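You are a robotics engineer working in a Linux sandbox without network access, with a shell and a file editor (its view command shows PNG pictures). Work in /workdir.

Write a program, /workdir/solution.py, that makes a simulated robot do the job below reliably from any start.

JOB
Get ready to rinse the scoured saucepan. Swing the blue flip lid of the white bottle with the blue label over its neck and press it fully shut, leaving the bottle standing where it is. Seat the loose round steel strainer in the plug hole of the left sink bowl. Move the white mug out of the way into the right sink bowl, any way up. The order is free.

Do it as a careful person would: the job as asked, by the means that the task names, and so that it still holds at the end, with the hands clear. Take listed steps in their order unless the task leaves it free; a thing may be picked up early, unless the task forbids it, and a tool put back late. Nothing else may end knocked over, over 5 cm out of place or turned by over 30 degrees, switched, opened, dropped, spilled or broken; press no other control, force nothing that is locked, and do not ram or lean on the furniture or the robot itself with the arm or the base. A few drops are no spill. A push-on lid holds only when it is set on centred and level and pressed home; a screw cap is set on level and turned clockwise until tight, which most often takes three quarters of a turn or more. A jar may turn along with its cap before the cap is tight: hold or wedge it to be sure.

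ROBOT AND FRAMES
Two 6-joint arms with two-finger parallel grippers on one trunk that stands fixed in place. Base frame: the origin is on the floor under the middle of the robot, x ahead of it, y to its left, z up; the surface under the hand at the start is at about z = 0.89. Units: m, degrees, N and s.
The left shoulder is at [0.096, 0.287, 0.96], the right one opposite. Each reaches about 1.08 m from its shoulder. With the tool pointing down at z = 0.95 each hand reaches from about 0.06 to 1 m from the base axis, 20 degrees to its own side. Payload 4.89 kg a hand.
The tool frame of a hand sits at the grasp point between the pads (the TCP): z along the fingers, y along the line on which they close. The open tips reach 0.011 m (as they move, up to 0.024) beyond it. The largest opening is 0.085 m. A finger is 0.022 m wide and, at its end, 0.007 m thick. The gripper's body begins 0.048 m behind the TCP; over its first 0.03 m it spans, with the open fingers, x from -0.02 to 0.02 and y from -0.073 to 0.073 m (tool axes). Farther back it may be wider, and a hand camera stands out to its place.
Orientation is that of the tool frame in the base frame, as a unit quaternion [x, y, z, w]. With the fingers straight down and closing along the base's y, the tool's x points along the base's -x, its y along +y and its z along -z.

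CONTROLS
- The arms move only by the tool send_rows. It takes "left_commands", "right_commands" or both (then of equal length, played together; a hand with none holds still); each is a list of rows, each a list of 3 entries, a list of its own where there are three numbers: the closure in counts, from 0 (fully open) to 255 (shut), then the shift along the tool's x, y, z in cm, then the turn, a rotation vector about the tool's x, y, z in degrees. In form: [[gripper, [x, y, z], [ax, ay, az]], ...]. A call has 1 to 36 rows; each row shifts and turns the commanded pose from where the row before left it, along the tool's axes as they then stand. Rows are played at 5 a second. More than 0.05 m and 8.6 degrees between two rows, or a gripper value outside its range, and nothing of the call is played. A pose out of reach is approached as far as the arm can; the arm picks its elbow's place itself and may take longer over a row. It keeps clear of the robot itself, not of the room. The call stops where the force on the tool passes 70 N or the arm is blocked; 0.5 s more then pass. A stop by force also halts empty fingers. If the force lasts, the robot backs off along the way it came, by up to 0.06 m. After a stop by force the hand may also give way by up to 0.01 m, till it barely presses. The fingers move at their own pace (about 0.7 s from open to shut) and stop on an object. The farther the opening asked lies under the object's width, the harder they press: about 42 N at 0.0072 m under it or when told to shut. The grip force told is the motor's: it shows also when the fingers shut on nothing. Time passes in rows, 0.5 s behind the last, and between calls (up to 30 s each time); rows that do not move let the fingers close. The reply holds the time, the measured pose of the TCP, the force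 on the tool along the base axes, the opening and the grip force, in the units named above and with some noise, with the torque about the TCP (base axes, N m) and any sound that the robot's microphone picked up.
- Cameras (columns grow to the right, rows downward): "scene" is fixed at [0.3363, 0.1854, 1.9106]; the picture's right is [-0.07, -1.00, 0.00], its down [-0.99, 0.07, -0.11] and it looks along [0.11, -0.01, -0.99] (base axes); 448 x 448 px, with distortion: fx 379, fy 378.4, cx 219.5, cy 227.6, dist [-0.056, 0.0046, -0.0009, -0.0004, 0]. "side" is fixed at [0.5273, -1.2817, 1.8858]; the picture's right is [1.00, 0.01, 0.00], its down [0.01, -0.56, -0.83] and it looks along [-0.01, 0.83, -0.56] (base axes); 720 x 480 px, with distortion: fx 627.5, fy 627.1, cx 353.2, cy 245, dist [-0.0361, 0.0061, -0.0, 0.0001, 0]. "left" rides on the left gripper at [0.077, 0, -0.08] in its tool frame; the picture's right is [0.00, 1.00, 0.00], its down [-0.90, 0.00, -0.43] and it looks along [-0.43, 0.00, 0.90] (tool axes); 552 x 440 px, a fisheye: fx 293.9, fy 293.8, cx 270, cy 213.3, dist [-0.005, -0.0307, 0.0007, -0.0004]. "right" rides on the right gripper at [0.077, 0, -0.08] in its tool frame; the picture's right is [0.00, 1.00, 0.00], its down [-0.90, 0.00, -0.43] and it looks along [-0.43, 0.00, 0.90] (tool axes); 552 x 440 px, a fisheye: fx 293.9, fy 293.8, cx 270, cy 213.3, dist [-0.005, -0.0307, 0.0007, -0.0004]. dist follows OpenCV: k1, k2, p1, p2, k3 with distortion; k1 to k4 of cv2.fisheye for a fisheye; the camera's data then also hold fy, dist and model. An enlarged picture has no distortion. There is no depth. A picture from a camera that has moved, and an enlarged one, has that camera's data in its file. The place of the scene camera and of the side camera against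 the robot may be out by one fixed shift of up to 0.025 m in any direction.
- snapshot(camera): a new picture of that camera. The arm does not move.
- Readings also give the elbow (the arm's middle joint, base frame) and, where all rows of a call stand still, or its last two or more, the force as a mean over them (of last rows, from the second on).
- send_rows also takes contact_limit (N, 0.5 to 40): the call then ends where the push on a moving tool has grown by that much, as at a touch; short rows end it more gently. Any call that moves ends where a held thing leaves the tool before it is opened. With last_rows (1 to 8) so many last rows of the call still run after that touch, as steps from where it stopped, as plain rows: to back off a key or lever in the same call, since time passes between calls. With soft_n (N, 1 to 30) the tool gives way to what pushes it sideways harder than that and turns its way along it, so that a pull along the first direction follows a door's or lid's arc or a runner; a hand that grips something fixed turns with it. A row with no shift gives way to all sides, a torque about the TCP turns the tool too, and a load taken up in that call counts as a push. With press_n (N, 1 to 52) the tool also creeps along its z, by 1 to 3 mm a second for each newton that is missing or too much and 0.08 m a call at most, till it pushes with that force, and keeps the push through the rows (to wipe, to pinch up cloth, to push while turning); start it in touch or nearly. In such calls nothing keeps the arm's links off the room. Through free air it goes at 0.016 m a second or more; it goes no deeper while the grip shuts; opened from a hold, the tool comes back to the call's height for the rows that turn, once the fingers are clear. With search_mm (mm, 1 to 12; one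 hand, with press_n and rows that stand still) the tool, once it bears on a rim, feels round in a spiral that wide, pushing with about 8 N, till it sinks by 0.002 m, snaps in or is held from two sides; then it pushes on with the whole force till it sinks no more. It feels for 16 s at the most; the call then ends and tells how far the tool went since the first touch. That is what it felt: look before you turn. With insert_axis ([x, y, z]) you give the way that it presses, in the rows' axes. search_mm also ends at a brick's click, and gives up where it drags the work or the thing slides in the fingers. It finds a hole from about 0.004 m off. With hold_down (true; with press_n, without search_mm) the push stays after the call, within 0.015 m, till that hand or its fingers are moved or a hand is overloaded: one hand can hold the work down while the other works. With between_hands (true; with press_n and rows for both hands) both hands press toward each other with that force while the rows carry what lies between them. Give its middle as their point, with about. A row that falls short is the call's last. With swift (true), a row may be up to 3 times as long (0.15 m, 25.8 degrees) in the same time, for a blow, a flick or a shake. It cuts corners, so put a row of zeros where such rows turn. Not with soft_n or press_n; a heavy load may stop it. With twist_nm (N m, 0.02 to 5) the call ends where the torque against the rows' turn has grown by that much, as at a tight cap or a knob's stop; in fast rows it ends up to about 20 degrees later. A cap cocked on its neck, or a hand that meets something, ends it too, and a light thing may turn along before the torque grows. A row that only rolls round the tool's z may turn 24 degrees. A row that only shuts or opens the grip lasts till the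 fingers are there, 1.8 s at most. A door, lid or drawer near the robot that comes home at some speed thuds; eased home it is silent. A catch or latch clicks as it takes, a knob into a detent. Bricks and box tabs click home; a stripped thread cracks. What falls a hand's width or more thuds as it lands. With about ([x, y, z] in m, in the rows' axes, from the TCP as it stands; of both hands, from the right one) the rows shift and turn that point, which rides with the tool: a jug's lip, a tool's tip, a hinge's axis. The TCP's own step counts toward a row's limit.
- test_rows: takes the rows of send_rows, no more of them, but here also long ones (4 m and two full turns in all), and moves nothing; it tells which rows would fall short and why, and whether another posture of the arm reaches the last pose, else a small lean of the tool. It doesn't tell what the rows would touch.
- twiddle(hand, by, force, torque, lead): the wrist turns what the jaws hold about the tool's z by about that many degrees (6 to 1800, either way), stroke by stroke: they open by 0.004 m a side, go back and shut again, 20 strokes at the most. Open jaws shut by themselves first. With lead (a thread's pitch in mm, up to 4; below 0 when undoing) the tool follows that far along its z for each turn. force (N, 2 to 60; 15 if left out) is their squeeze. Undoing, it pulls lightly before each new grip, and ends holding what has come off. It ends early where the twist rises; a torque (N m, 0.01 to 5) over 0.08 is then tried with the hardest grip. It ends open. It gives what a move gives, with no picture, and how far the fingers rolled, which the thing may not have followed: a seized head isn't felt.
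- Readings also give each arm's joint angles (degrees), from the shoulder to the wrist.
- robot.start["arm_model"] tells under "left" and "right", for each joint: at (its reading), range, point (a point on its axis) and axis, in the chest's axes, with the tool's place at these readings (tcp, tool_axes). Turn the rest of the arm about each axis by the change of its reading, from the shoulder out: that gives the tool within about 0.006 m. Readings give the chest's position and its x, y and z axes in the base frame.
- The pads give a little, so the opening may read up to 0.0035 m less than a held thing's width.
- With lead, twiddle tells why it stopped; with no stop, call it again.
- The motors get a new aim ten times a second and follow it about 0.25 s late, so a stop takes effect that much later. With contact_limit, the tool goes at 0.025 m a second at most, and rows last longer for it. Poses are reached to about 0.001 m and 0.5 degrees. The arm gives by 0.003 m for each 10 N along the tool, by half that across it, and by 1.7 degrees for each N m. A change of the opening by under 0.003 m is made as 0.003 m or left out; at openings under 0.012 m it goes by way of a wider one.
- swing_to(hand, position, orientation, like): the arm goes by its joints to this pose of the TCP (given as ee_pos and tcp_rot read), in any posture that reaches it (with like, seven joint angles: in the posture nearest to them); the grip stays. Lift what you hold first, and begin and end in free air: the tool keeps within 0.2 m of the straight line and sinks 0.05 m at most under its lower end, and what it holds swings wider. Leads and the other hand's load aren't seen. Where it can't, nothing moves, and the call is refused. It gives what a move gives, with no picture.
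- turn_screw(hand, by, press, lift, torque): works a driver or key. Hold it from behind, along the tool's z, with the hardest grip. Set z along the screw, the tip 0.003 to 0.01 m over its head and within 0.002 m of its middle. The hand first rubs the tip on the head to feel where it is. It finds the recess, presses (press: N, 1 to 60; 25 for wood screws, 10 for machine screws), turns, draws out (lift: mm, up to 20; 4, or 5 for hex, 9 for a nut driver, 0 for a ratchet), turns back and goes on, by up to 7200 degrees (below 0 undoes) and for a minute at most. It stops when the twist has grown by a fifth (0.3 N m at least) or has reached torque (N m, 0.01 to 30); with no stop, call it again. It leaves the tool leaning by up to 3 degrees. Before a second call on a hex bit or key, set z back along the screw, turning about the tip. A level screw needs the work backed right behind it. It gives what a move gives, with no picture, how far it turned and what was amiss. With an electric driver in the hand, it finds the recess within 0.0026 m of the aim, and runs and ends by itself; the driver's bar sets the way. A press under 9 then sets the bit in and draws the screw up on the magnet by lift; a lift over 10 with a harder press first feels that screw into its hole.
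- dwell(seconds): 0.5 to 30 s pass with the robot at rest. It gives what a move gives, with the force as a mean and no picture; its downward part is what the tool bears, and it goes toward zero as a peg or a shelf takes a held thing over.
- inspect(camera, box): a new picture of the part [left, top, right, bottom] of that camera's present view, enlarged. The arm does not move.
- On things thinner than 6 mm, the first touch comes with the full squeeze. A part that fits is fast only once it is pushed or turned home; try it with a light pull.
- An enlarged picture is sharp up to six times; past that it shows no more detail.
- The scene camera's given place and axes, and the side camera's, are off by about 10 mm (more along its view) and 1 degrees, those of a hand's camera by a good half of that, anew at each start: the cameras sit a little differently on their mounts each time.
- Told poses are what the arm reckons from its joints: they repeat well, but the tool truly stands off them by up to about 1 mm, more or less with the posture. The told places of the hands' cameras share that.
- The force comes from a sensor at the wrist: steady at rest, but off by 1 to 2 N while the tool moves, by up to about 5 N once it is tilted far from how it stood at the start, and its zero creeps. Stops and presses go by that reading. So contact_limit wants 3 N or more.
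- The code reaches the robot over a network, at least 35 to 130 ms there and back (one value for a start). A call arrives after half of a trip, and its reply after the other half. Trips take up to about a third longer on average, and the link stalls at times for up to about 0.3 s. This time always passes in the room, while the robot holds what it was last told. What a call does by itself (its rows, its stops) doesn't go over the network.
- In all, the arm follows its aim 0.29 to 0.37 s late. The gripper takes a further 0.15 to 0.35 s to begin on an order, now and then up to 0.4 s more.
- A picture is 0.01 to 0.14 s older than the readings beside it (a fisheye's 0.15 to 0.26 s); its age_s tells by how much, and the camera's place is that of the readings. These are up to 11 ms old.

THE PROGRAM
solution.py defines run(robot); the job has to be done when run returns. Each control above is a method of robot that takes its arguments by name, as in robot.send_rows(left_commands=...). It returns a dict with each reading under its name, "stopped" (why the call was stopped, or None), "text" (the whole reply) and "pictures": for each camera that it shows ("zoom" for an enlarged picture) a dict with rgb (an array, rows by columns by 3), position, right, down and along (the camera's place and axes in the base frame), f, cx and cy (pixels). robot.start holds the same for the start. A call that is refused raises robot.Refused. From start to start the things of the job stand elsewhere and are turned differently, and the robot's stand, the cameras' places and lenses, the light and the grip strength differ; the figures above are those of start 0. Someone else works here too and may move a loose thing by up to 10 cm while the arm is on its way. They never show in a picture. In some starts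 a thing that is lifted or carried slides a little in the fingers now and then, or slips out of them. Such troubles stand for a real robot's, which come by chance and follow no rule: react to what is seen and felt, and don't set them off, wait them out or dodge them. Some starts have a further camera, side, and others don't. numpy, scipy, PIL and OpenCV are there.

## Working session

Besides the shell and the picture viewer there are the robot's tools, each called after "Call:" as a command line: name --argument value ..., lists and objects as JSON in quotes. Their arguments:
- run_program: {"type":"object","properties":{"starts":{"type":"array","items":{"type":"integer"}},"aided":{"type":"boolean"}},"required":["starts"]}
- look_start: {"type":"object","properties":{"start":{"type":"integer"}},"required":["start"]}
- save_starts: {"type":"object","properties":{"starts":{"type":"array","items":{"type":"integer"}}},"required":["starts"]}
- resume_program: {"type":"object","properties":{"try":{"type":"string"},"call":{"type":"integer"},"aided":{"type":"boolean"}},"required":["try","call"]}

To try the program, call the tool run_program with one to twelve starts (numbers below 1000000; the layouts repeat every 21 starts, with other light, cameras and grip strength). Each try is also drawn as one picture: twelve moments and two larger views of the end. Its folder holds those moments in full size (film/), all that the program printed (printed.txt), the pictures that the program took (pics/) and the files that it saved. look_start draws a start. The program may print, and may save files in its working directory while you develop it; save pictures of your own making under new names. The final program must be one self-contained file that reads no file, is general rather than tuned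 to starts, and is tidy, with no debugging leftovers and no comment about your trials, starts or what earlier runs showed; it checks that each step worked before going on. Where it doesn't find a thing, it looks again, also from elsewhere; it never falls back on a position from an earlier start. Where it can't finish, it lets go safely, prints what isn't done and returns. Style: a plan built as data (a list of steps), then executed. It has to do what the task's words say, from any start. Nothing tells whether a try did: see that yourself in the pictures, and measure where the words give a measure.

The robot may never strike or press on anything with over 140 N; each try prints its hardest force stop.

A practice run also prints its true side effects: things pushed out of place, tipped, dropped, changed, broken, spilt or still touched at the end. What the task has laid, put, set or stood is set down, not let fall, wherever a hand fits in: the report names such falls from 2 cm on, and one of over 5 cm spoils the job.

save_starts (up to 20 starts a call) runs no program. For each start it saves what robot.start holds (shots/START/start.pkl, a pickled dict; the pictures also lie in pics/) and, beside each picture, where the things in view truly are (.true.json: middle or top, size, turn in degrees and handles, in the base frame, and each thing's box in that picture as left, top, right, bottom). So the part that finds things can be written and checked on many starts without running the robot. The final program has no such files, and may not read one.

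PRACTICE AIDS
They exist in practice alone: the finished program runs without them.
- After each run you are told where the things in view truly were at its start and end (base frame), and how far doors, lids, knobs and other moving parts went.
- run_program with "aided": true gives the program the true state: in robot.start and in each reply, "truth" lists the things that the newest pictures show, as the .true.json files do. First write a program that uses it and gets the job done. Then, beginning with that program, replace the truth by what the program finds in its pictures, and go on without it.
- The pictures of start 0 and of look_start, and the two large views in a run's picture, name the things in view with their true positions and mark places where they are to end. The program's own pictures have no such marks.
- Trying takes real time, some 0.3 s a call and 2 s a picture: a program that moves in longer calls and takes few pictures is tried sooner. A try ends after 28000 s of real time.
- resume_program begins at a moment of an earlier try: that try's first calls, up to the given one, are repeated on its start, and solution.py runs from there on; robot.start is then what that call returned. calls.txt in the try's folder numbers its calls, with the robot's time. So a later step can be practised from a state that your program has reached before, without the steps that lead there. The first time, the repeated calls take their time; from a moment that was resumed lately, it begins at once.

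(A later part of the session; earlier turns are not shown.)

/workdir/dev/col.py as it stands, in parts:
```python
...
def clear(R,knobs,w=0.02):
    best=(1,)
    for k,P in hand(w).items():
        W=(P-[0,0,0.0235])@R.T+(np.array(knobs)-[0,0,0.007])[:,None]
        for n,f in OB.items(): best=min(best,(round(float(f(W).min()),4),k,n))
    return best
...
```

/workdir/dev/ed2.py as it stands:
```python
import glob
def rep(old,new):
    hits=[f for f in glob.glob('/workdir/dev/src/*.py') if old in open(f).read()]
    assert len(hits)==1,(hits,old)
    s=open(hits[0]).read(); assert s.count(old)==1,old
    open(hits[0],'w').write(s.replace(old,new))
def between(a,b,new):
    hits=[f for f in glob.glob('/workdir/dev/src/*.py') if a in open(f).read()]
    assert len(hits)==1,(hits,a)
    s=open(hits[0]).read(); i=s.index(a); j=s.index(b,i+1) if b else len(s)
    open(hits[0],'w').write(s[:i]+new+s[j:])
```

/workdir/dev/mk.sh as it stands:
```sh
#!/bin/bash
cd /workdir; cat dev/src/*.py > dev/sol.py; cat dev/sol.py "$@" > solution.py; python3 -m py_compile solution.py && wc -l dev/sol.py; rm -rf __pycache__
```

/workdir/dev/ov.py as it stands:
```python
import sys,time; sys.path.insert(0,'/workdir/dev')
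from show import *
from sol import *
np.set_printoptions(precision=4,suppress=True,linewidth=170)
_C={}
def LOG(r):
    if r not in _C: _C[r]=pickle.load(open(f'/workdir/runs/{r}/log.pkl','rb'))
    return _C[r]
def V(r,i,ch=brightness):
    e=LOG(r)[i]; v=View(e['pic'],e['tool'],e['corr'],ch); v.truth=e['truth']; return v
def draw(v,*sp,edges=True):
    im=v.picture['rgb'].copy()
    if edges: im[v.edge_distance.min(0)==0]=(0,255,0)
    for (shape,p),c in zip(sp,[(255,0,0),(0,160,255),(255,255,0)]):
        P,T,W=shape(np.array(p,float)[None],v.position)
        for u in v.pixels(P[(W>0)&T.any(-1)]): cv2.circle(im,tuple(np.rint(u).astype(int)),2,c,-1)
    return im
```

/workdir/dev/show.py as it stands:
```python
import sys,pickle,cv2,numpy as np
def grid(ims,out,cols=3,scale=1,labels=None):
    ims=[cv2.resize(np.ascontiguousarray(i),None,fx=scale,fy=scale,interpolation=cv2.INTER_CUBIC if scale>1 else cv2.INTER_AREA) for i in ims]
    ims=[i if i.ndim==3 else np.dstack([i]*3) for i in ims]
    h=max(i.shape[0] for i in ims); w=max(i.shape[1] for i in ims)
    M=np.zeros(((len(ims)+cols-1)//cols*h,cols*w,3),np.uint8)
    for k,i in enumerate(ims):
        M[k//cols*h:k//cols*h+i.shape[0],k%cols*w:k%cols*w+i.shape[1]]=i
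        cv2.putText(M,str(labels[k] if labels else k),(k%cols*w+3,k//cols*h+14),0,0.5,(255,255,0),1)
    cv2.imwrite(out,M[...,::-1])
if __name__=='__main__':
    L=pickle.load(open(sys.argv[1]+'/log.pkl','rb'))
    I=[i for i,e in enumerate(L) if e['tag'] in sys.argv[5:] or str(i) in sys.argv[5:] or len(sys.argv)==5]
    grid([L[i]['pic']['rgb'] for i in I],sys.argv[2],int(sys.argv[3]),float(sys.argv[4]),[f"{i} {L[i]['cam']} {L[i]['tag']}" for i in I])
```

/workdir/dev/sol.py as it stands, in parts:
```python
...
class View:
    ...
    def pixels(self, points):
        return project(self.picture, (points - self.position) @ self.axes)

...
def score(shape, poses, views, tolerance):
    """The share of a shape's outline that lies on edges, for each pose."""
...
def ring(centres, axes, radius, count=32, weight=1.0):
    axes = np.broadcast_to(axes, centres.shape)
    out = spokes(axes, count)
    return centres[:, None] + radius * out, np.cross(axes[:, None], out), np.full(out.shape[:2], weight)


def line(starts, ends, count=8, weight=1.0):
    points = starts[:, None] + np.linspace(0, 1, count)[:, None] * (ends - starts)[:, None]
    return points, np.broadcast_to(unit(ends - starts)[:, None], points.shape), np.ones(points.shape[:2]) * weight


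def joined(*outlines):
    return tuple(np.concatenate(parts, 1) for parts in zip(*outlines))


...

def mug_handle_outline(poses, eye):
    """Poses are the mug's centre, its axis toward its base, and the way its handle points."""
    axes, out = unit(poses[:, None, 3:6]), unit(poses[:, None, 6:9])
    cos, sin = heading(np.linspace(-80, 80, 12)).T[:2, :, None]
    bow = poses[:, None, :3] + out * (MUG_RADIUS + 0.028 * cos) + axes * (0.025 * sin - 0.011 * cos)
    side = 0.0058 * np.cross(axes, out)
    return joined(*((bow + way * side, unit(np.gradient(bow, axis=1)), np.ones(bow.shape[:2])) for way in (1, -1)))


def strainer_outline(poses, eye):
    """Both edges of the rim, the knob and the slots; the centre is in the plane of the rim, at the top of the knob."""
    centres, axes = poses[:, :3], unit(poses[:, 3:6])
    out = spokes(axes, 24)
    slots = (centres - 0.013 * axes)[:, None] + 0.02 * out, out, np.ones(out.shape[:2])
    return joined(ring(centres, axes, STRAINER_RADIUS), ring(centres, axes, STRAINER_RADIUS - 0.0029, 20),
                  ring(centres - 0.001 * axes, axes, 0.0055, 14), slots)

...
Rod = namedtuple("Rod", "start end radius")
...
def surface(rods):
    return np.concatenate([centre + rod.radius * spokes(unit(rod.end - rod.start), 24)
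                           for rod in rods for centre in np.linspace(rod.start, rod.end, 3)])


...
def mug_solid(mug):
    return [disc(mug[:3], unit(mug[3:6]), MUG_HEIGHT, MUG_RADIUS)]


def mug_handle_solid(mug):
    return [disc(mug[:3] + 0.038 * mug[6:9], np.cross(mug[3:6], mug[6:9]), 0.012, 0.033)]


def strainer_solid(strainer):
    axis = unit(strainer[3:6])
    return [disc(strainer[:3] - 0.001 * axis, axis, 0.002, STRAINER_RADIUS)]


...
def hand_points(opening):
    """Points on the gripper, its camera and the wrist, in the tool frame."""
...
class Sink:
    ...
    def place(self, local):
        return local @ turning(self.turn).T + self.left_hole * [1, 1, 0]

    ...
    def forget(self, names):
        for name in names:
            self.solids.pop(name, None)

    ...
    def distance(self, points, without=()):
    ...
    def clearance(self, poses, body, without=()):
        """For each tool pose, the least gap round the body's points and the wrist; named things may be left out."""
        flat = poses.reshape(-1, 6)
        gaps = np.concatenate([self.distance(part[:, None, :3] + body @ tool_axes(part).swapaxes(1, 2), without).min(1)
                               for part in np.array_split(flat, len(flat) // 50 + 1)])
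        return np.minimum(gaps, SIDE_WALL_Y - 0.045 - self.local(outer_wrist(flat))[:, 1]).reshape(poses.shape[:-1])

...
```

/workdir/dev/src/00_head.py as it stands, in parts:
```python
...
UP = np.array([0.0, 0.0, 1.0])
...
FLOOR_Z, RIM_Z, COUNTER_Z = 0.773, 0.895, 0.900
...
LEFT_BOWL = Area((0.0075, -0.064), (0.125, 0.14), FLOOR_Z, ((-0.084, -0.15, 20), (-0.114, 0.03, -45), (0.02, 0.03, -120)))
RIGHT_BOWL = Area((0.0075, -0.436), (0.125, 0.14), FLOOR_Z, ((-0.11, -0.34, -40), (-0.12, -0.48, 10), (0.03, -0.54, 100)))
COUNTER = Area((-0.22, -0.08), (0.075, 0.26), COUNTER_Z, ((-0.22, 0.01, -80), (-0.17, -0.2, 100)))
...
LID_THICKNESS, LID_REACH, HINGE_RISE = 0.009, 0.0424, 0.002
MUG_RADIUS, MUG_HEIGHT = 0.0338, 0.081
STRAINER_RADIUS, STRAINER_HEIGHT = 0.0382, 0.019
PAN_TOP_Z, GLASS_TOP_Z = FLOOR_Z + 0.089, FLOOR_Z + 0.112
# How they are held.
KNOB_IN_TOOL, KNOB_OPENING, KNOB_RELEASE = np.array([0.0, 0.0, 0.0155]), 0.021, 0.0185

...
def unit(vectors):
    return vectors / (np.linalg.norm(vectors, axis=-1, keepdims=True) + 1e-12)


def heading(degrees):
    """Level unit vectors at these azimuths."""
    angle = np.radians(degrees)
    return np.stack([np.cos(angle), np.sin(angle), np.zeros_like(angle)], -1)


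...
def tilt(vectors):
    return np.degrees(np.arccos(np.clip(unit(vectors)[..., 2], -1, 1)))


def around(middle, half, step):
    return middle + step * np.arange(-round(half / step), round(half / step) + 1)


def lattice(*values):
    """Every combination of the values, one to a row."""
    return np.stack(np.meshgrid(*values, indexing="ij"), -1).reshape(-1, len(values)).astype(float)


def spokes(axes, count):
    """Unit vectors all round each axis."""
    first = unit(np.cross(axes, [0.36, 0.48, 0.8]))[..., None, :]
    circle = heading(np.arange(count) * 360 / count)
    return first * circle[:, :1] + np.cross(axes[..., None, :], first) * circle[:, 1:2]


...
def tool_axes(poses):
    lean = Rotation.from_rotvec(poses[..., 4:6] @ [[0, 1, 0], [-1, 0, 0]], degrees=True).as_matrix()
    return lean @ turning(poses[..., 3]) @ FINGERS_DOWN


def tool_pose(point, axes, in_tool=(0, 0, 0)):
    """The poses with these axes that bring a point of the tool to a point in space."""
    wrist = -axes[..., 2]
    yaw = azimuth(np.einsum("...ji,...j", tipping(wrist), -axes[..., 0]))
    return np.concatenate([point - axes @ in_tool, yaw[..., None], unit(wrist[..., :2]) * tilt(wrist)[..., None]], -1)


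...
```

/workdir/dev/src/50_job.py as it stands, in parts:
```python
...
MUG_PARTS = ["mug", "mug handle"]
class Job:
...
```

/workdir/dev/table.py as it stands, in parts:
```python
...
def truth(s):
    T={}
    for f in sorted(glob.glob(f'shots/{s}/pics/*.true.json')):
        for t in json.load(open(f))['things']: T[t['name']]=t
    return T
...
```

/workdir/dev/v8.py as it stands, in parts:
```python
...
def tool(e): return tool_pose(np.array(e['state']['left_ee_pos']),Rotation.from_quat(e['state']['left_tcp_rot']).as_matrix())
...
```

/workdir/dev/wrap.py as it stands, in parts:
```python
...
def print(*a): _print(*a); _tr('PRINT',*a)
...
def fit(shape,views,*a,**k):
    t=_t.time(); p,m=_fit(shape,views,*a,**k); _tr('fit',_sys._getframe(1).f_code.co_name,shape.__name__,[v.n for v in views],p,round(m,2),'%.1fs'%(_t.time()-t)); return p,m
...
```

```bash
cd /workdir && cat > dev/v11.py <<'E'
from ov import *
ims=[draw(V('017_start19',i),edges=False) for i in (24,25,26)]
ims+=[draw(V('017_start13',i),(strainer_outline,[ 0.5827,0.3833,0.77,0.0667,-0.0709,1]),edges=False) for i in (34,35,36)]
grid(ims,'dev/a.png',3,.85)
print(V('017_start19',26).truth['mug'])
E
python3 dev/v11.py; grep -h calibrate runs/017*/trace.txt | awk 'NR%2==0' | sed 's/array//g'
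```

```text
{'name': 'mug', 'centre': [0.546, 0.217, 0.821], 'size': [0.104, 0.069, 0.081], 'yaw': 44.0, 'tilt': 89, 'foot_top_z': [0.758, 0.884], 'handles': [[0.555, 0.246, 0.857]]}
73.1 calibrate (([ 0.5835, -0.1107,  0.773 ]), ([-5.1329, -1.5013, -0.8076]), ([-0.1061,  0.575 ,  0.0236, -0.0089,  0.0147])) 0.0s
72.2 calibrate (([ 0.5818, -0.1122,  0.773 ]), ([ 1.5137,  0.7728, -0.3648]), ([ 0.333 ,  0.1584, -0.7791, -0.155 , -0.3639])) 0.0s
76.2 calibrate (([ 0.5333, -0.0607,  0.773 ]), ([  1.0678,   1.2876, -19.0014]), ([ 0.2125, -0.1645, -0.1865, -0.0013,  0.0804])) 0.0s
75.4 calibrate (([ 0.5846, -0.1105,  0.773 ]), ([ 1.7795,  2.9203, -9.3441]), ([-0.5907, -0.1463,  0.2642, -0.0898,  0.0316])) 0.0s
72.9 calibrate (([ 0.5338, -0.0617,  0.773 ]), ([ 4.4354,  6.749 , 14.6933]), ([-0.1943, -0.318 , -0.8224, -0.0004,  0.1002])) 0.0s
73.9 calibrate (([ 0.5835, -0.1119,  0.773 ]), ([ -1.4328,   0.5954, -17.6774]), ([ 0.0611, -0.2967,  0.0461,  0.0162,  0.0028])) 0.0s
75.1 calibrate (([ 0.5831, -0.1113,  0.773 ]), ([4.4457, 3.7993, 1.6733]), ([-0.5096, -0.5583,  0.6167,  0.0748,  0.0512])) 0.0s
71.7 calibrate (([ 0.5339, -0.1119,  0.773 ]), ([-1.0327,  3.5937, -3.932 ]), ([-0.2533,  0.2065,  0.0877,  0.0656,  0.0474])) 0.0s
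```

View /workdir/dev/a.png

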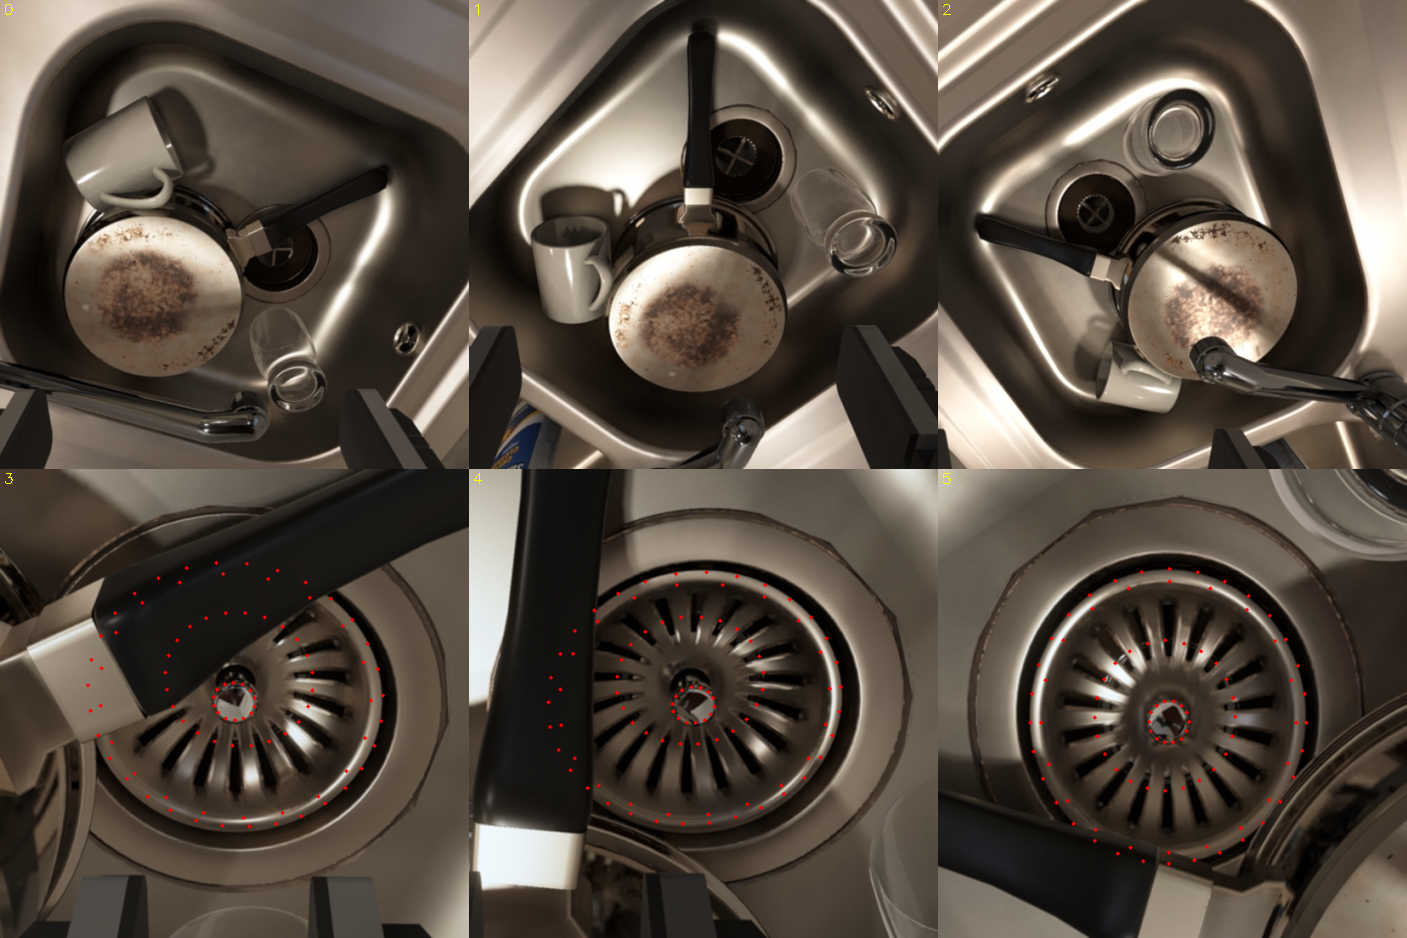

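```bash
cd /workdir && cat > dev/v12.py <<'E'
from ov import *
SETS=[('017_start0',40),('017_start13',34),('017_start14',34),('017_start16',34),('017_start18',34),('017_start19',63),('017_start20',34),('017_start23',38)]
SETS=[(r,(i,i+1,i+2),0) for r,i in SETS]+[('015_start17',(b,b+1,b+3),t) for b,t in((28,0),(32,0),(40,0),(48,0),(36,12),(44,9))]
def mk(q):
    def f(poses,eye):
        c,a=poses[:,:3],unit(poses[:,3:6]); out=spokes(a,24)
        return joined(ring(c,a,q[0]),ring(c+q[2]*a,a,q[1],20),ring(c+q[4]*a,a,q[3],14),((c-.013*a)[:,None]+.02*out,out,np.ones(out.shape[:2])))
    return f
q=np.array([.0382,.0353,0,.0055,-.001])
D=[]
for r,I,t in SETS:
    vs=[V(r,i) for i in I]; c=vs[2].tool[:2]+[.0185,.037]
    h,m=fit(hole_outline,vs,lattice(around(c[0],.04,.002),around(c[1],.04,.002),FLOOR_Z),[.001,.001,0],.002,.0006); D.append((r,vs,h,t)); _C=None
import ov; ov._C.clear()
def lev(q): return [fit(mk(q),vs,lattice(around(h[0],.004,.001),around(h[1],.004,.001),.768,0,0,1),[.0005,.0005,.001,0,0,0],.0015,.0006,keep=6)[0] for r,vs,h,t in D if t==0]
def free(q):
    for r,vs,h,t in D:
        p,k=fit(mk(q),vs,lattice(around(h[0],.009,.003),around(h[1],.009,.003),around(.771,.003,.003),around(0,.2,.2),around(0,.2,.2),1),[.001,.001,.002,.06,.06,0],.0025,.0006)
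        print(r,t,((p[:3]-h)*1000).round(1),p[3:5].round(2),tilt(p[3:]).round(1),'top',round(1000*(p[2]-FLOOR_Z+.038*np.sin(np.radians(tilt(p[3:])))),1),round(k,2))
for it in range(3):
    P=lev(q)
    for j in (0,1,2,3,4,1,2):
        c=[q+np.eye(5)[j]*d for d in np.arange(-.001,.00101,.0001)]
        s=[np.mean([score(mk(x),p[None],d[1],.0006)[0] for p,d in zip(P,D)]) for x in c]; q=c[np.argmax(s)]
    print(q,max(s),np.mean(P,0)[2])
free(q)
E
python3 dev/v12.py
cat > dev/v13.py <<'E'
from ov import *
from p1 import mk
S=mk()
def axes_():
    return np.array([UP*np.cos(np.radians(t))+np.sin(np.radians(t))*heading(float(a)) for t,st,top in((25,45,360),(50,24,360),(70,20,360),(90,15,180)) for a in range(0,top,st)])
A=axes_(); print(len(A))
for b in (24,32,40):
  for area,I in ((LEFT_BOWL,(0,1,2)),(RIGHT_BOWL,(3,4,5)),(COUNTER,(6,7)))[:3 if b==24 else 1]:
    vs=[V('017_start19',b+i) for i in I]; t=time.time()
    sp=S.place(lattice(*(around(m,h,.008) for m,h in zip(area.middle,area.half)),area.ground))
    G=np.vstack([np.hstack([sp+UP*(MUG_HEIGHT/2*a[2]+MUG_RADIUS*np.hypot(*a[:2])),np.tile(a,(len(sp),1))]) for a in A])
    p,m=fit(mug_outline,vs,G,[.004,.004,.004,.1,.1,.1],.007,keep=60); print(b,I,p,m,time.time()-t)
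    if area is LEFT_BOWL: print('   other',*fit(mug_outline,vs,G[np.linalg.norm(G[:,:3]-p[:3],axis=1)>.05],[.004,.004,.004,.1,.1,.1],.007,keep=60))
E
python3 dev/v13.py
```

```text
[ 0.038   0.0353  0.0005  0.0052 -0.0011] 0.46393228907428724 0.7698411417138563
[ 0.038   0.0352  0.0004  0.0052 -0.0014] 0.482680351673908 0.7699528800114067
[ 0.038   0.0352  0.0004  0.0052 -0.0014] 0.48765853234260687 0.7699813944905299
017_start0 0 [-0.3 -0.7 -4.1] [-0.01 -0.  ] 0.8 top -3.5 0.52
017_start13 0 [-0.8 -0.7 -1.6] [-0.02 -0.01] 0.9 top -1.0 0.51
017_start14 0 [ 0.1 -1.3 -3.1] [-0.01 -0.03] 1.5 top -2.0 0.53
017_start16 0 [ 0.  -1.8 -3.5] [-0.   -0.05] 3.0 top -1.5 0.51
017_start18 0 [ 0.2 -2.  -4.1] [ 0.   -0.04] 2.1 top -2.8 0.52
017_start19 0 [-1.8 -1.8 -3.8] [-0.01 -0.05] 2.9 top -1.9 0.41
017_start20 0 [-2.2 -1.7 -3.3] [-0.   -0.02] 1.1 top -2.6 0.46
017_start23 0 [-0.8 -0.1 -2.8] [ 0.01 -0.03] 1.7 top -1.7 0.47
015_start17 0 [-1.2 -2.5 -3.2] [-0.02 -0.02] 1.6 top -2.1 0.49
015_start17 0 [ 0.5  0.1 -3.2] [-0.01 -0.01] 0.7 top -2.8 0.52
015_start17 0 [-2.7  1.5 -2.8] [ 0.   -0.01] 0.7 top -2.3 0.5
015_start17 0 [-1.4 -2.  -2.8] [ 0.01 -0.01] 0.8 top -2.2 0.51
015_start17 12 [0.9 4.3 1.1] [-0.02 -0.22] 12.3 top 9.2 0.49
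015_start17 9 [-3.   1.5 -0.3] [ 0.16 -0.04] 9.5 top 6.0 0.48
53
24 (0, 1, 2) [ 0.5394  0.2089  0.8092 -0.734   0.7175  0.0113] 0.6018997174653481 4.391041040420532
   other [0.6651 0.4122 0.8249 0.0105 0.3368 1.0399] 0.29840350967324936
24 (3, 4, 5) [0.6583 0.0176 0.8052 0.9966 0.0447 0.0858] 0.33087369045953746 4.60096001625061
24 (6, 7) [0.3365 0.3145 0.9241 1.0451 0.0172 0.1188] 0.4770893316479219 3.4138121604919434
32 (0, 1, 2) [ 0.539   0.2091  0.8089 -0.7108  0.7051  0.0265] 0.577137707466069 4.733843803405762
   other [ 0.6657  0.39    0.8132  0.2885  1.1015 -0.0179] 0.3236147518272577
40 (0, 1, 2) [ 0.5391  0.2077  0.8082 -0.7498  0.7224 -0.0052] 0.5737241435481356 4.862825155258179
   other [ 0.683   0.4355  0.8295 -0.4623 -0.4922  0.8098] 0.2821830045640249
```

```bash
cd /workdir/dev && python3 - <<'E'
from ed2 import *
rep('''ring(centres, axes, STRAINER_RADIUS - 0.0029, 20),
                  ring(centres - 0.001 * axes, axes, 0.0055, 14), slots)''','''ring(centres + 0.0004 * axes, axes, 0.0352, 20),
                  ring(centres - 0.0014 * axes, axes, 0.0052, 14), slots)''')
rep("0.0382, 0.019","0.038, 0.0205")
rep("np.array([0.0, 0.0, 0.0155])","np.array([0.0, 0.0, 0.0145])")
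between('def mug_handle_outline','def strainer_outline','''def mug_bow(poses, count):
    """Points along the handle. Poses are the mug's centre, its axis toward its base, and the way its handle points."""
    cos, sin = heading(np.linspace(-80, 80, count)).T[:2, :, None]
    centres, axes, out = np.split(poses[..., None, :], 3, axis=-1)
    return centres + out * (MUG_RADIUS + 0.028 * cos) + axes * (0.025 * sin - 0.011 * cos)


def mug_handle_outline(poses, eye):
    bow, side = mug_bow(poses, 12), MUG_HANDLE_WIDTH / 2 * np.cross(poses[:, None, 3:6], poses[:, None, 6:9])
    return joined(*((bow + way * side, unit(np.gradient(bow, axis=1)), np.ones(bow.shape[:2])) for way in (1, -1)))


''')
rep("MUG_RADIUS, MUG_HEIGHT = 0.0338, 0.081","MUG_RADIUS, MUG_HEIGHT, MUG_WALL, MUG_HANDLE_WIDTH = 0.0338, 0.081, 0.004, 0.0116")
between('def mug_handle_solid','def strainer_solid','''def mug_handle_solid(mug):
    bow = mug_bow(mug, 5)
    return [Rod(start, end, MUG_HANDLE_WIDTH / 2) for start, end in zip(bow, bow[1:])]


''')
E
./mk.sh dev/wrap.py; cat > v14.py <<'E'
from ov import *
ims=[]
for r,I,p in (('017_start19',(24,25,26),[ 0.5394,0.2089,0.8092,-0.734,0.7175,0.0113]),('017_start19',(20,21,22),[0.5138,0.2413,0.8135,0,0,1])):
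    vs=[V(r,i) for i in I]; mug=np.array(p); axis=unit(mug[3:])
    G=np.array([np.r_[mug[:3], way * axis, out] for way in (1, -1) for out in spokes(axis, 120)]); m=score(mug_handle_outline,G,vs,.002); print(G[m.argmax()],m.max(),m[:120].max(),m[120:].max())
    for v in vs:
        u=v.pixels(mug[:3]).astype(int); P=v.picture; x0,y0=np.clip(u-100,0,352)
        v.picture=dict(P,rgb=cv2.resize(P['rgb'][y0:y0+200,x0:x0+200],None,fx=2.4,fy=2.4,interpolation=cv2.INTER_CUBIC),f=P['f']*2.4,cx=(P['cx']-x0+.5)*2.4-.5,cy=(P['cy']-y0+.5)*2.4-.5)
        ims.append(draw(v,(mug_outline,mug),(mug_handle_outline,G[m.argmax()]),edges=False))
grid(ims,'a.png',3,1)
E
python3 v14.py
```

```text
1117 dev/sol.py
[ 0.5394  0.2089  0.8092  0.7151 -0.699  -0.011   0.3315  0.3252  0.8856] 0.36371019343099764 0.17132044386189435 0.36371019343099764
[ 0.5138  0.2413  0.8135  0.      0.      1.     -0.193   0.9812  0.    ] 0.4296178526851698 0.4296178526851698 0.32515483046068766
```

View /workdir/dev/a.png

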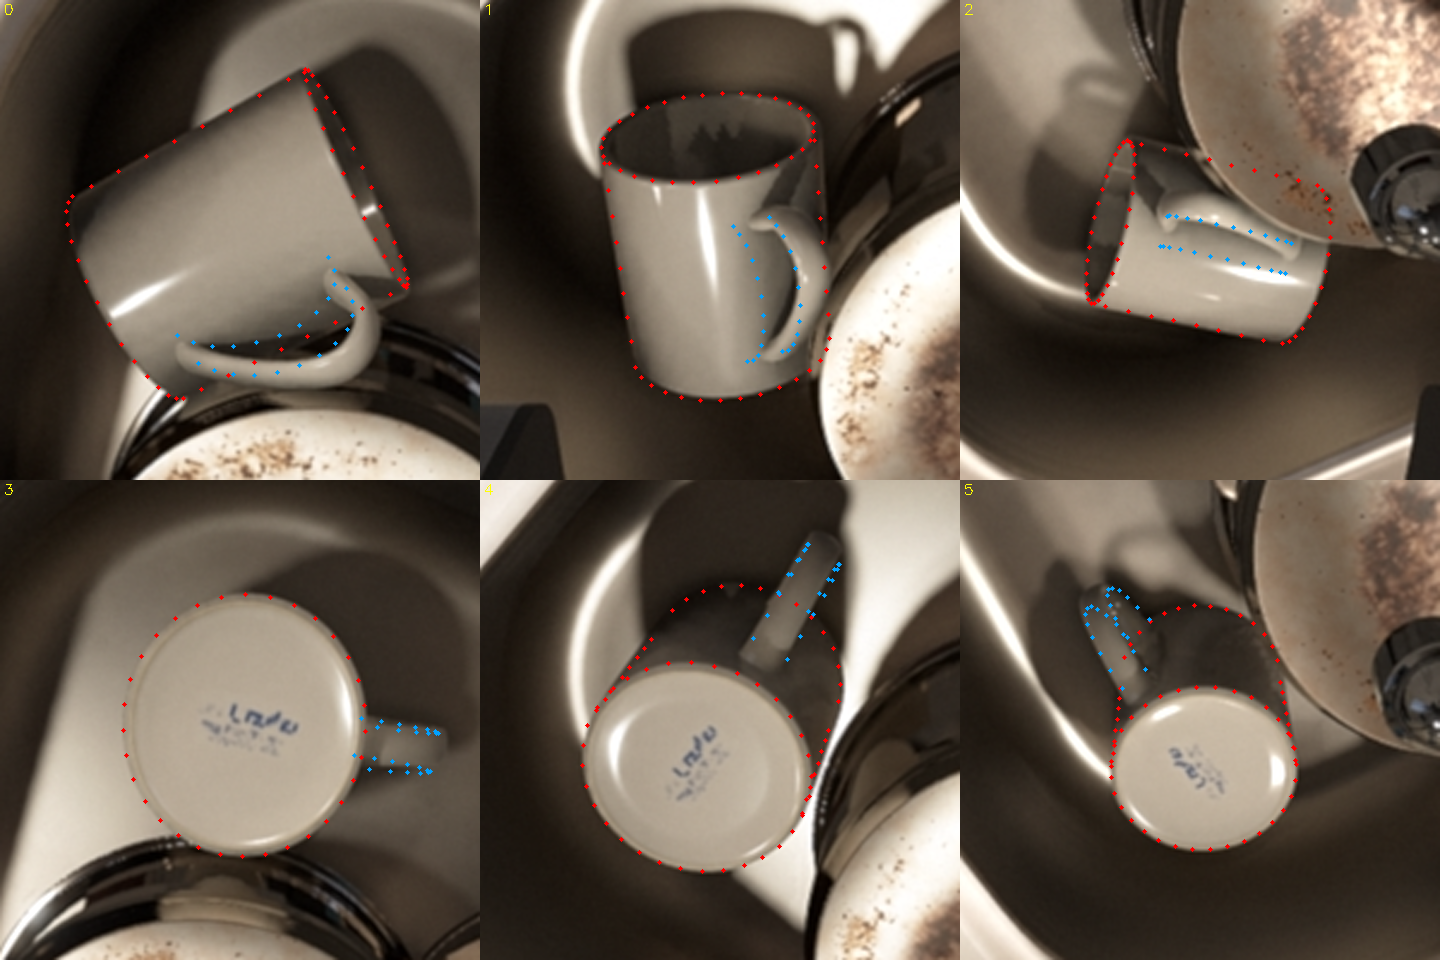

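```bash
cd /workdir/dev && cat > v15.py <<'E'
from ov import *
import ov
D=[]
for r,I,p in (('017_start19',(24,25,26),[ 0.5394,0.2089,0.8092,0.734,-0.7175,-0.0113,.42,.42,.8]),('017_start19',(32,33,34),[ 0.539,0.2091,0.8089,0.7108,-0.7051,-0.0265,.42,.42,.8]),('017_start19',(20,21,22),[0.5138,0.2413,0.8135,0,0,1,-.2,.98,0]),('017_start23',(20,21,22),[0.464,0.2409,0.8135,0,0,1,-.2,.98,0])):
    p=np.array(p); a=unit(p[3:6]); o=unit(p[6:]-a*(a@p[6:])); D.append(([V(r,i) for i in I],p[:3],a,o))
def mk(q):
    def f(poses,eye):
        B=q[:-1].reshape(-1,2); c,a,o=np.split(poses[:,None],3,-1); bow=c+o*B[:,:1]+a*B[:,1:]
        out=[]
        for s,e in zip(bow.swapaxes(0,1),bow.swapaxes(0,1)[1:]):
            side=q[-1]*unit(np.cross(e-s,eye-s)); out+=[line(s+w*side,e+w*side,4) for w in(1,-1)]
        return joined(*out)
    return f
def ev(q,tol,full=False):
    R=[]
    for vs,c,a,o in D:
        G=np.array([np.r_[c,a,o*np.cos(t)+np.cross(a,o)*np.sin(t)] for t in np.radians(np.arange(-6,6.1,1.5))]); R.append(score(mk(q),G,vs,tol).max())
    return R if full else np.mean(R)
q=np.array([.036,.028,.052,.013,.062,-.008,.062,-.021,.054,-.029,.036,-.027,.005]); rng=np.random.default_rng(0)
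for tol,n in((.003,250),(.0015,500)):
    b=ev(q,tol)
    for i in range(n):
        c=q+rng.normal(size=13)*tol*.5*(rng.random(13)<.2)*np.r_[0,np.ones(9),0,1,.3]; s=ev(c,tol)
        if s>b: q,b=c,s
    print(q,ev(q,.002,True))
for vs,c,a,o in D:
    G=np.array([np.r_[c, way * a, out] for way in (1, -1) for out in spokes(a, 120)]); m=score(mk(q),G,vs,.002); print(G[m.argmax(),6:],m[:120].max(),m[120:].max(),m[G[:,6:]@o<.9].max())
E
python3 v15.py
```

```text
[ 0.036   0.0271  0.0503  0.0097  0.0609 -0.0117  0.0618 -0.018   0.0573 -0.0265  0.036  -0.0272  0.0053] [np.float64(0.4726859182157798), np.float64(0.5145046595789199), np.float64(0.5312763397311185), np.float64(0.5741390622973774)]
[ 0.036   0.0276  0.0505  0.0098  0.0609 -0.0085  0.0618 -0.0181  0.0585 -0.0269  0.036  -0.0272  0.0053] [np.float64(0.48030372134159566), np.float64(0.5136391295974195), np.float64(0.564425162926359), np.float64(0.6081036623223716)]
[0.4237 0.4209 0.8021] 0.3943231929278088 0.1634065490038111 0.19829703382295052
[0.4359 0.4093 0.8016] 0.47859677031179776 0.18893821074769016 0.19241016076138673
[-0.2441  0.9697  0.    ] 0.4196626984370133 0.23372656841344244 0.07434079685286214
[-0.2441  0.9697  0.    ] 0.42017137079103967 0.28703587060507096 0.09455029832816493
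```

```bash
cd /workdir/dev && python3 - <<'E'
from ed2 import *
between('def mug_bow','def strainer_outline','''def mug_bow(poses):
    """The corners of the handle. Poses are the mug's centre, its axis toward its base, and the way its handle points."""
    return [poses[..., :3] + along * poses[..., 3:6] + out * poses[..., 6:9] for out, along in MUG_BOW]


def mug_handle_outline(poses, eye):
    bow = mug_bow(poses)
    sides = [MUG_BOW_RADIUS * unit(np.cross(end - start, eye - start)) for start, end in zip(bow, bow[1:])]
    return joined(*(line(start + way * side, end + way * side, 4) for start, end, side in zip(bow, bow[1:], sides) for way in (1, -1)))


''')
rep("MUG_RADIUS, MUG_HEIGHT, MUG_WALL, MUG_HANDLE_WIDTH = 0.0338, 0.081, 0.004, 0.0116","""MUG_RADIUS, MUG_HEIGHT, MUG_BOW_RADIUS = 0.0338, 0.081, 0.0053
MUG_BOW = ((0.036, 0.0275), (0.0505, 0.0098), (0.0612, -0.01), (0.0618, -0.018), (0.058, -0.0268), (0.036, -0.0272))""")
between('def mug_handle_solid','def strainer_solid','''def mug_handle_solid(mug):
    bow = mug_bow(mug)
    return [Rod(start, end, MUG_BOW_RADIUS + 0.001) for start, end in zip(bow, bow[1:])]


''')
E
./mk.sh dev/wrap.py; cat > p2.py <<'E'
from p1 import *
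S=mk(); J=Job.__new__(Job); J.sink=S
def pinches(points, across,in_tool=(0,0,0)):
    poses = []
    for closing in (across, -across):
        down = unit(closing * closing[:, 2:] - UP)
        for pitch in around(0, 48, 12):
            fingers = Rotation.from_rotvec(closing * pitch, degrees=True).apply(down)
            poses.append(tool_pose(points, np.stack([np.cross(closing, fingers), closing, fingers], -1),in_tool))
    poses = np.vstack(poses)
    return poses[np.hypot(*poses[:, 4:].T) < 50]
def fam(mug):
    c,a,o=np.split(mug,3); rad=spokes(a,36)
    yield 'body',.0786,np.vstack([pinches(c+s*a,rad[:18]) for s in(-.03,-.0185,0,.0185,.03)])
    w=pinches(c-(MUG_HEIGHT/2-.008)*a+.029*rad,rad,[0,0,.012]); yield 'wall',.024,w[tool_axes(w)[...,2]@a>.55]
    side=np.cross(a,o); yield 'handle',.03,pinches(c+.057*o-.015*a,rad[rad@side>(.75 if abs(a[2])<.5 else .99)],[0,0,.012])
def best(mug):
    S.solids['mug']=mug_solid(mug); S.solids['mug handle']=mug_handle_solid(mug); out=[]
    for n,op,G in fam(mug):
        G=G[(G[:,3]>-150)&(G[:,3]<125)]
        if not len(G): out.append((n,-.099,None)); continue
        g=S.clearance(G,hand_points(op),{'body':[],'wall':['mug'],'handle':['mug handle']}[n]); out.append((n,g.max(),G[g.argmax()]))
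    S.forget(MUG_PARTS); return out
if __name__=='__main__':
    for r in best(np.array([.5394,.2089,.8092,.715,-.699,-.011,.4237,.4209,.8021])): print(r)
    rng=np.random.default_rng(1); n=0
    while n<24:
        xy=rng.uniform([.46,.17],[.6,.42]); az=rng.uniform(0,360)
        if n<16: a=heading(az); ro=rng.choice([-118,118,rng.uniform(-118,118)]); o=UP*np.cos(np.radians(ro))+heading(az+90)*np.sin(np.radians(ro)); z=FLOOR_Z+MUG_RADIUS+.002
        else: a=UP; o=heading(az); z=FLOOR_Z+MUG_HEIGHT/2+.002; ro=118
        m=np.r_[xy,z,a,o]; P=surface(mug_solid(m)); Hn=surface(mug_handle_solid(m))
        if min(S.distance(P).min(),S.distance(Hn).min())<-.002 or (abs(ro)!=118 and S.distance(Hn).min()>.003): continue
        n+=1; print(m[:3],round(az),round(ro),[(k,round(g*1000,1)) for k,g,_ in best(m)])
E
time python3 p2.py | sed 's/np.float64//g'
```

```text
1117 dev/sol.py
('body', (-0.012046923151554024), array([  0.518 ,   0.2299,   0.8095, -44.5011,  -9.3446,  -9.5087]))
('wall', (-0.010295320195556179), array([  0.5312,   0.2575,   0.8   , -31.5932,  -5.7813,  49.1985]))
('handle', (-0.012595887028712324), array([  0.5474,   0.2479,   0.8648, -45.4716, -27.7548,  23.1355]))
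[0.5568 0.3783 0.8088] 129 118 [('body', (5.6)), ('wall', (-21.9)), ('handle', (-28.5))]
[0.5138 0.4169 0.8088] 146 118 [('body', (5.5)), ('wall', (-8.0)), ('handle', (-19.9))]
[0.5192 0.3994 0.8088] 308 118 [('body', (5.6)), ('wall', (-43.6)), ('handle', (-28.3))]
[0.5106 0.3084 0.8088] 333 -118 [('body', (4.9)), ('wall', (-62.7)), ('handle', (-28.0))]
[0.502  0.3289 0.8088] 128 -67 [('body', (-2.5)), ('wall', (0.0)), ('handle', (-10.0))]
[0.5138 0.2292 0.8088] 13 118 [('body', (2.0)), ('wall', (-62.8)), ('handle', (-28.6))]
[0.5719 0.3928 0.8088] 352 -118 [('body', (-4.2)), ('wall', (-46.4)), ('handle', (-26.5))]
[0.4941 0.2436 0.8088] 345 118 [('body', (2.7)), ('wall', (-62.8)), ('handle', (-29.1))]
[0.5041 0.3499 0.8088] 13 -118 [('body', (5.5)), ('wall', (-62.8)), ('handle', (-28.7))]
[0.5772 0.413  0.8088] 302 -118 [('body', (-0.4)), ('wall', (-40.6)), ('handle', (-28.4))]
[0.4943 0.2244 0.8088] 119 -118 [('body', (-7.2)), ('wall', (-18.4)), ('handle', (-23.3))]
[0.4953 0.3092 0.8088] 277 118 [('body', (-7.9)), ('wall', (-12.9)), ('handle', (-19.9))]
[0.5165 0.2388 0.8088] 19 -118 [('body', (5.3)), ('wall', (-62.7)), ('handle', (-28.0))]
[0.5106 0.3823 0.8088] 124 118 [('body', (5.6)), ('wall', (-7.1)), ('handle', (-22.7))]
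[0.497  0.2541 0.8088] 175 -118 [('body', (5.5)), ('wall', (-14.5)), ('handle', (-30.2))]
[0.5449 0.389  0.8088] 323 118 [('body', (5.6)), ('wall', (-61.9)), ('handle', (-28.1))]
[0.4931 0.2907 0.8155] 271 118 [('body', (5.6)), ('wall', -99.0), ('handle', (-7.6))]
[0.5079 0.4051 0.8155] 204 118 [('body', (5.7)), ('wall', -99.0), ('handle', (-11.2))]
[0.586  0.4012 0.8155] 324 118 [('body', (5.7)), ('wall', -99.0), ('handle', (-18.7))]
[0.5062 0.3003 0.8155] 283 118 [('body', (5.7)), ('wall', -99.0), ('handle', (-10.6))]
[0.5073 0.2794 0.8155] 107 118 [('body', (5.7)), ('wall', -99.0), ('handle', (-5.2))]
[0.5049 0.2855 0.8155] 127 118 [('body', (5.7)), ('wall', -99.0), ('handle', (-11.4))]
[0.5101 0.2937 0.8155] 116 118 [('body', (5.7)), ('wall', -99.0), ('handle', (-5.6))]
[0.4914 0.287  0.8155] 1 118 [('body', (5.7)), ('wall', -99.0), ('handle', (-7.9))]
real	0m7.786s
user	0m7.232s
sys	0m0.636s
```

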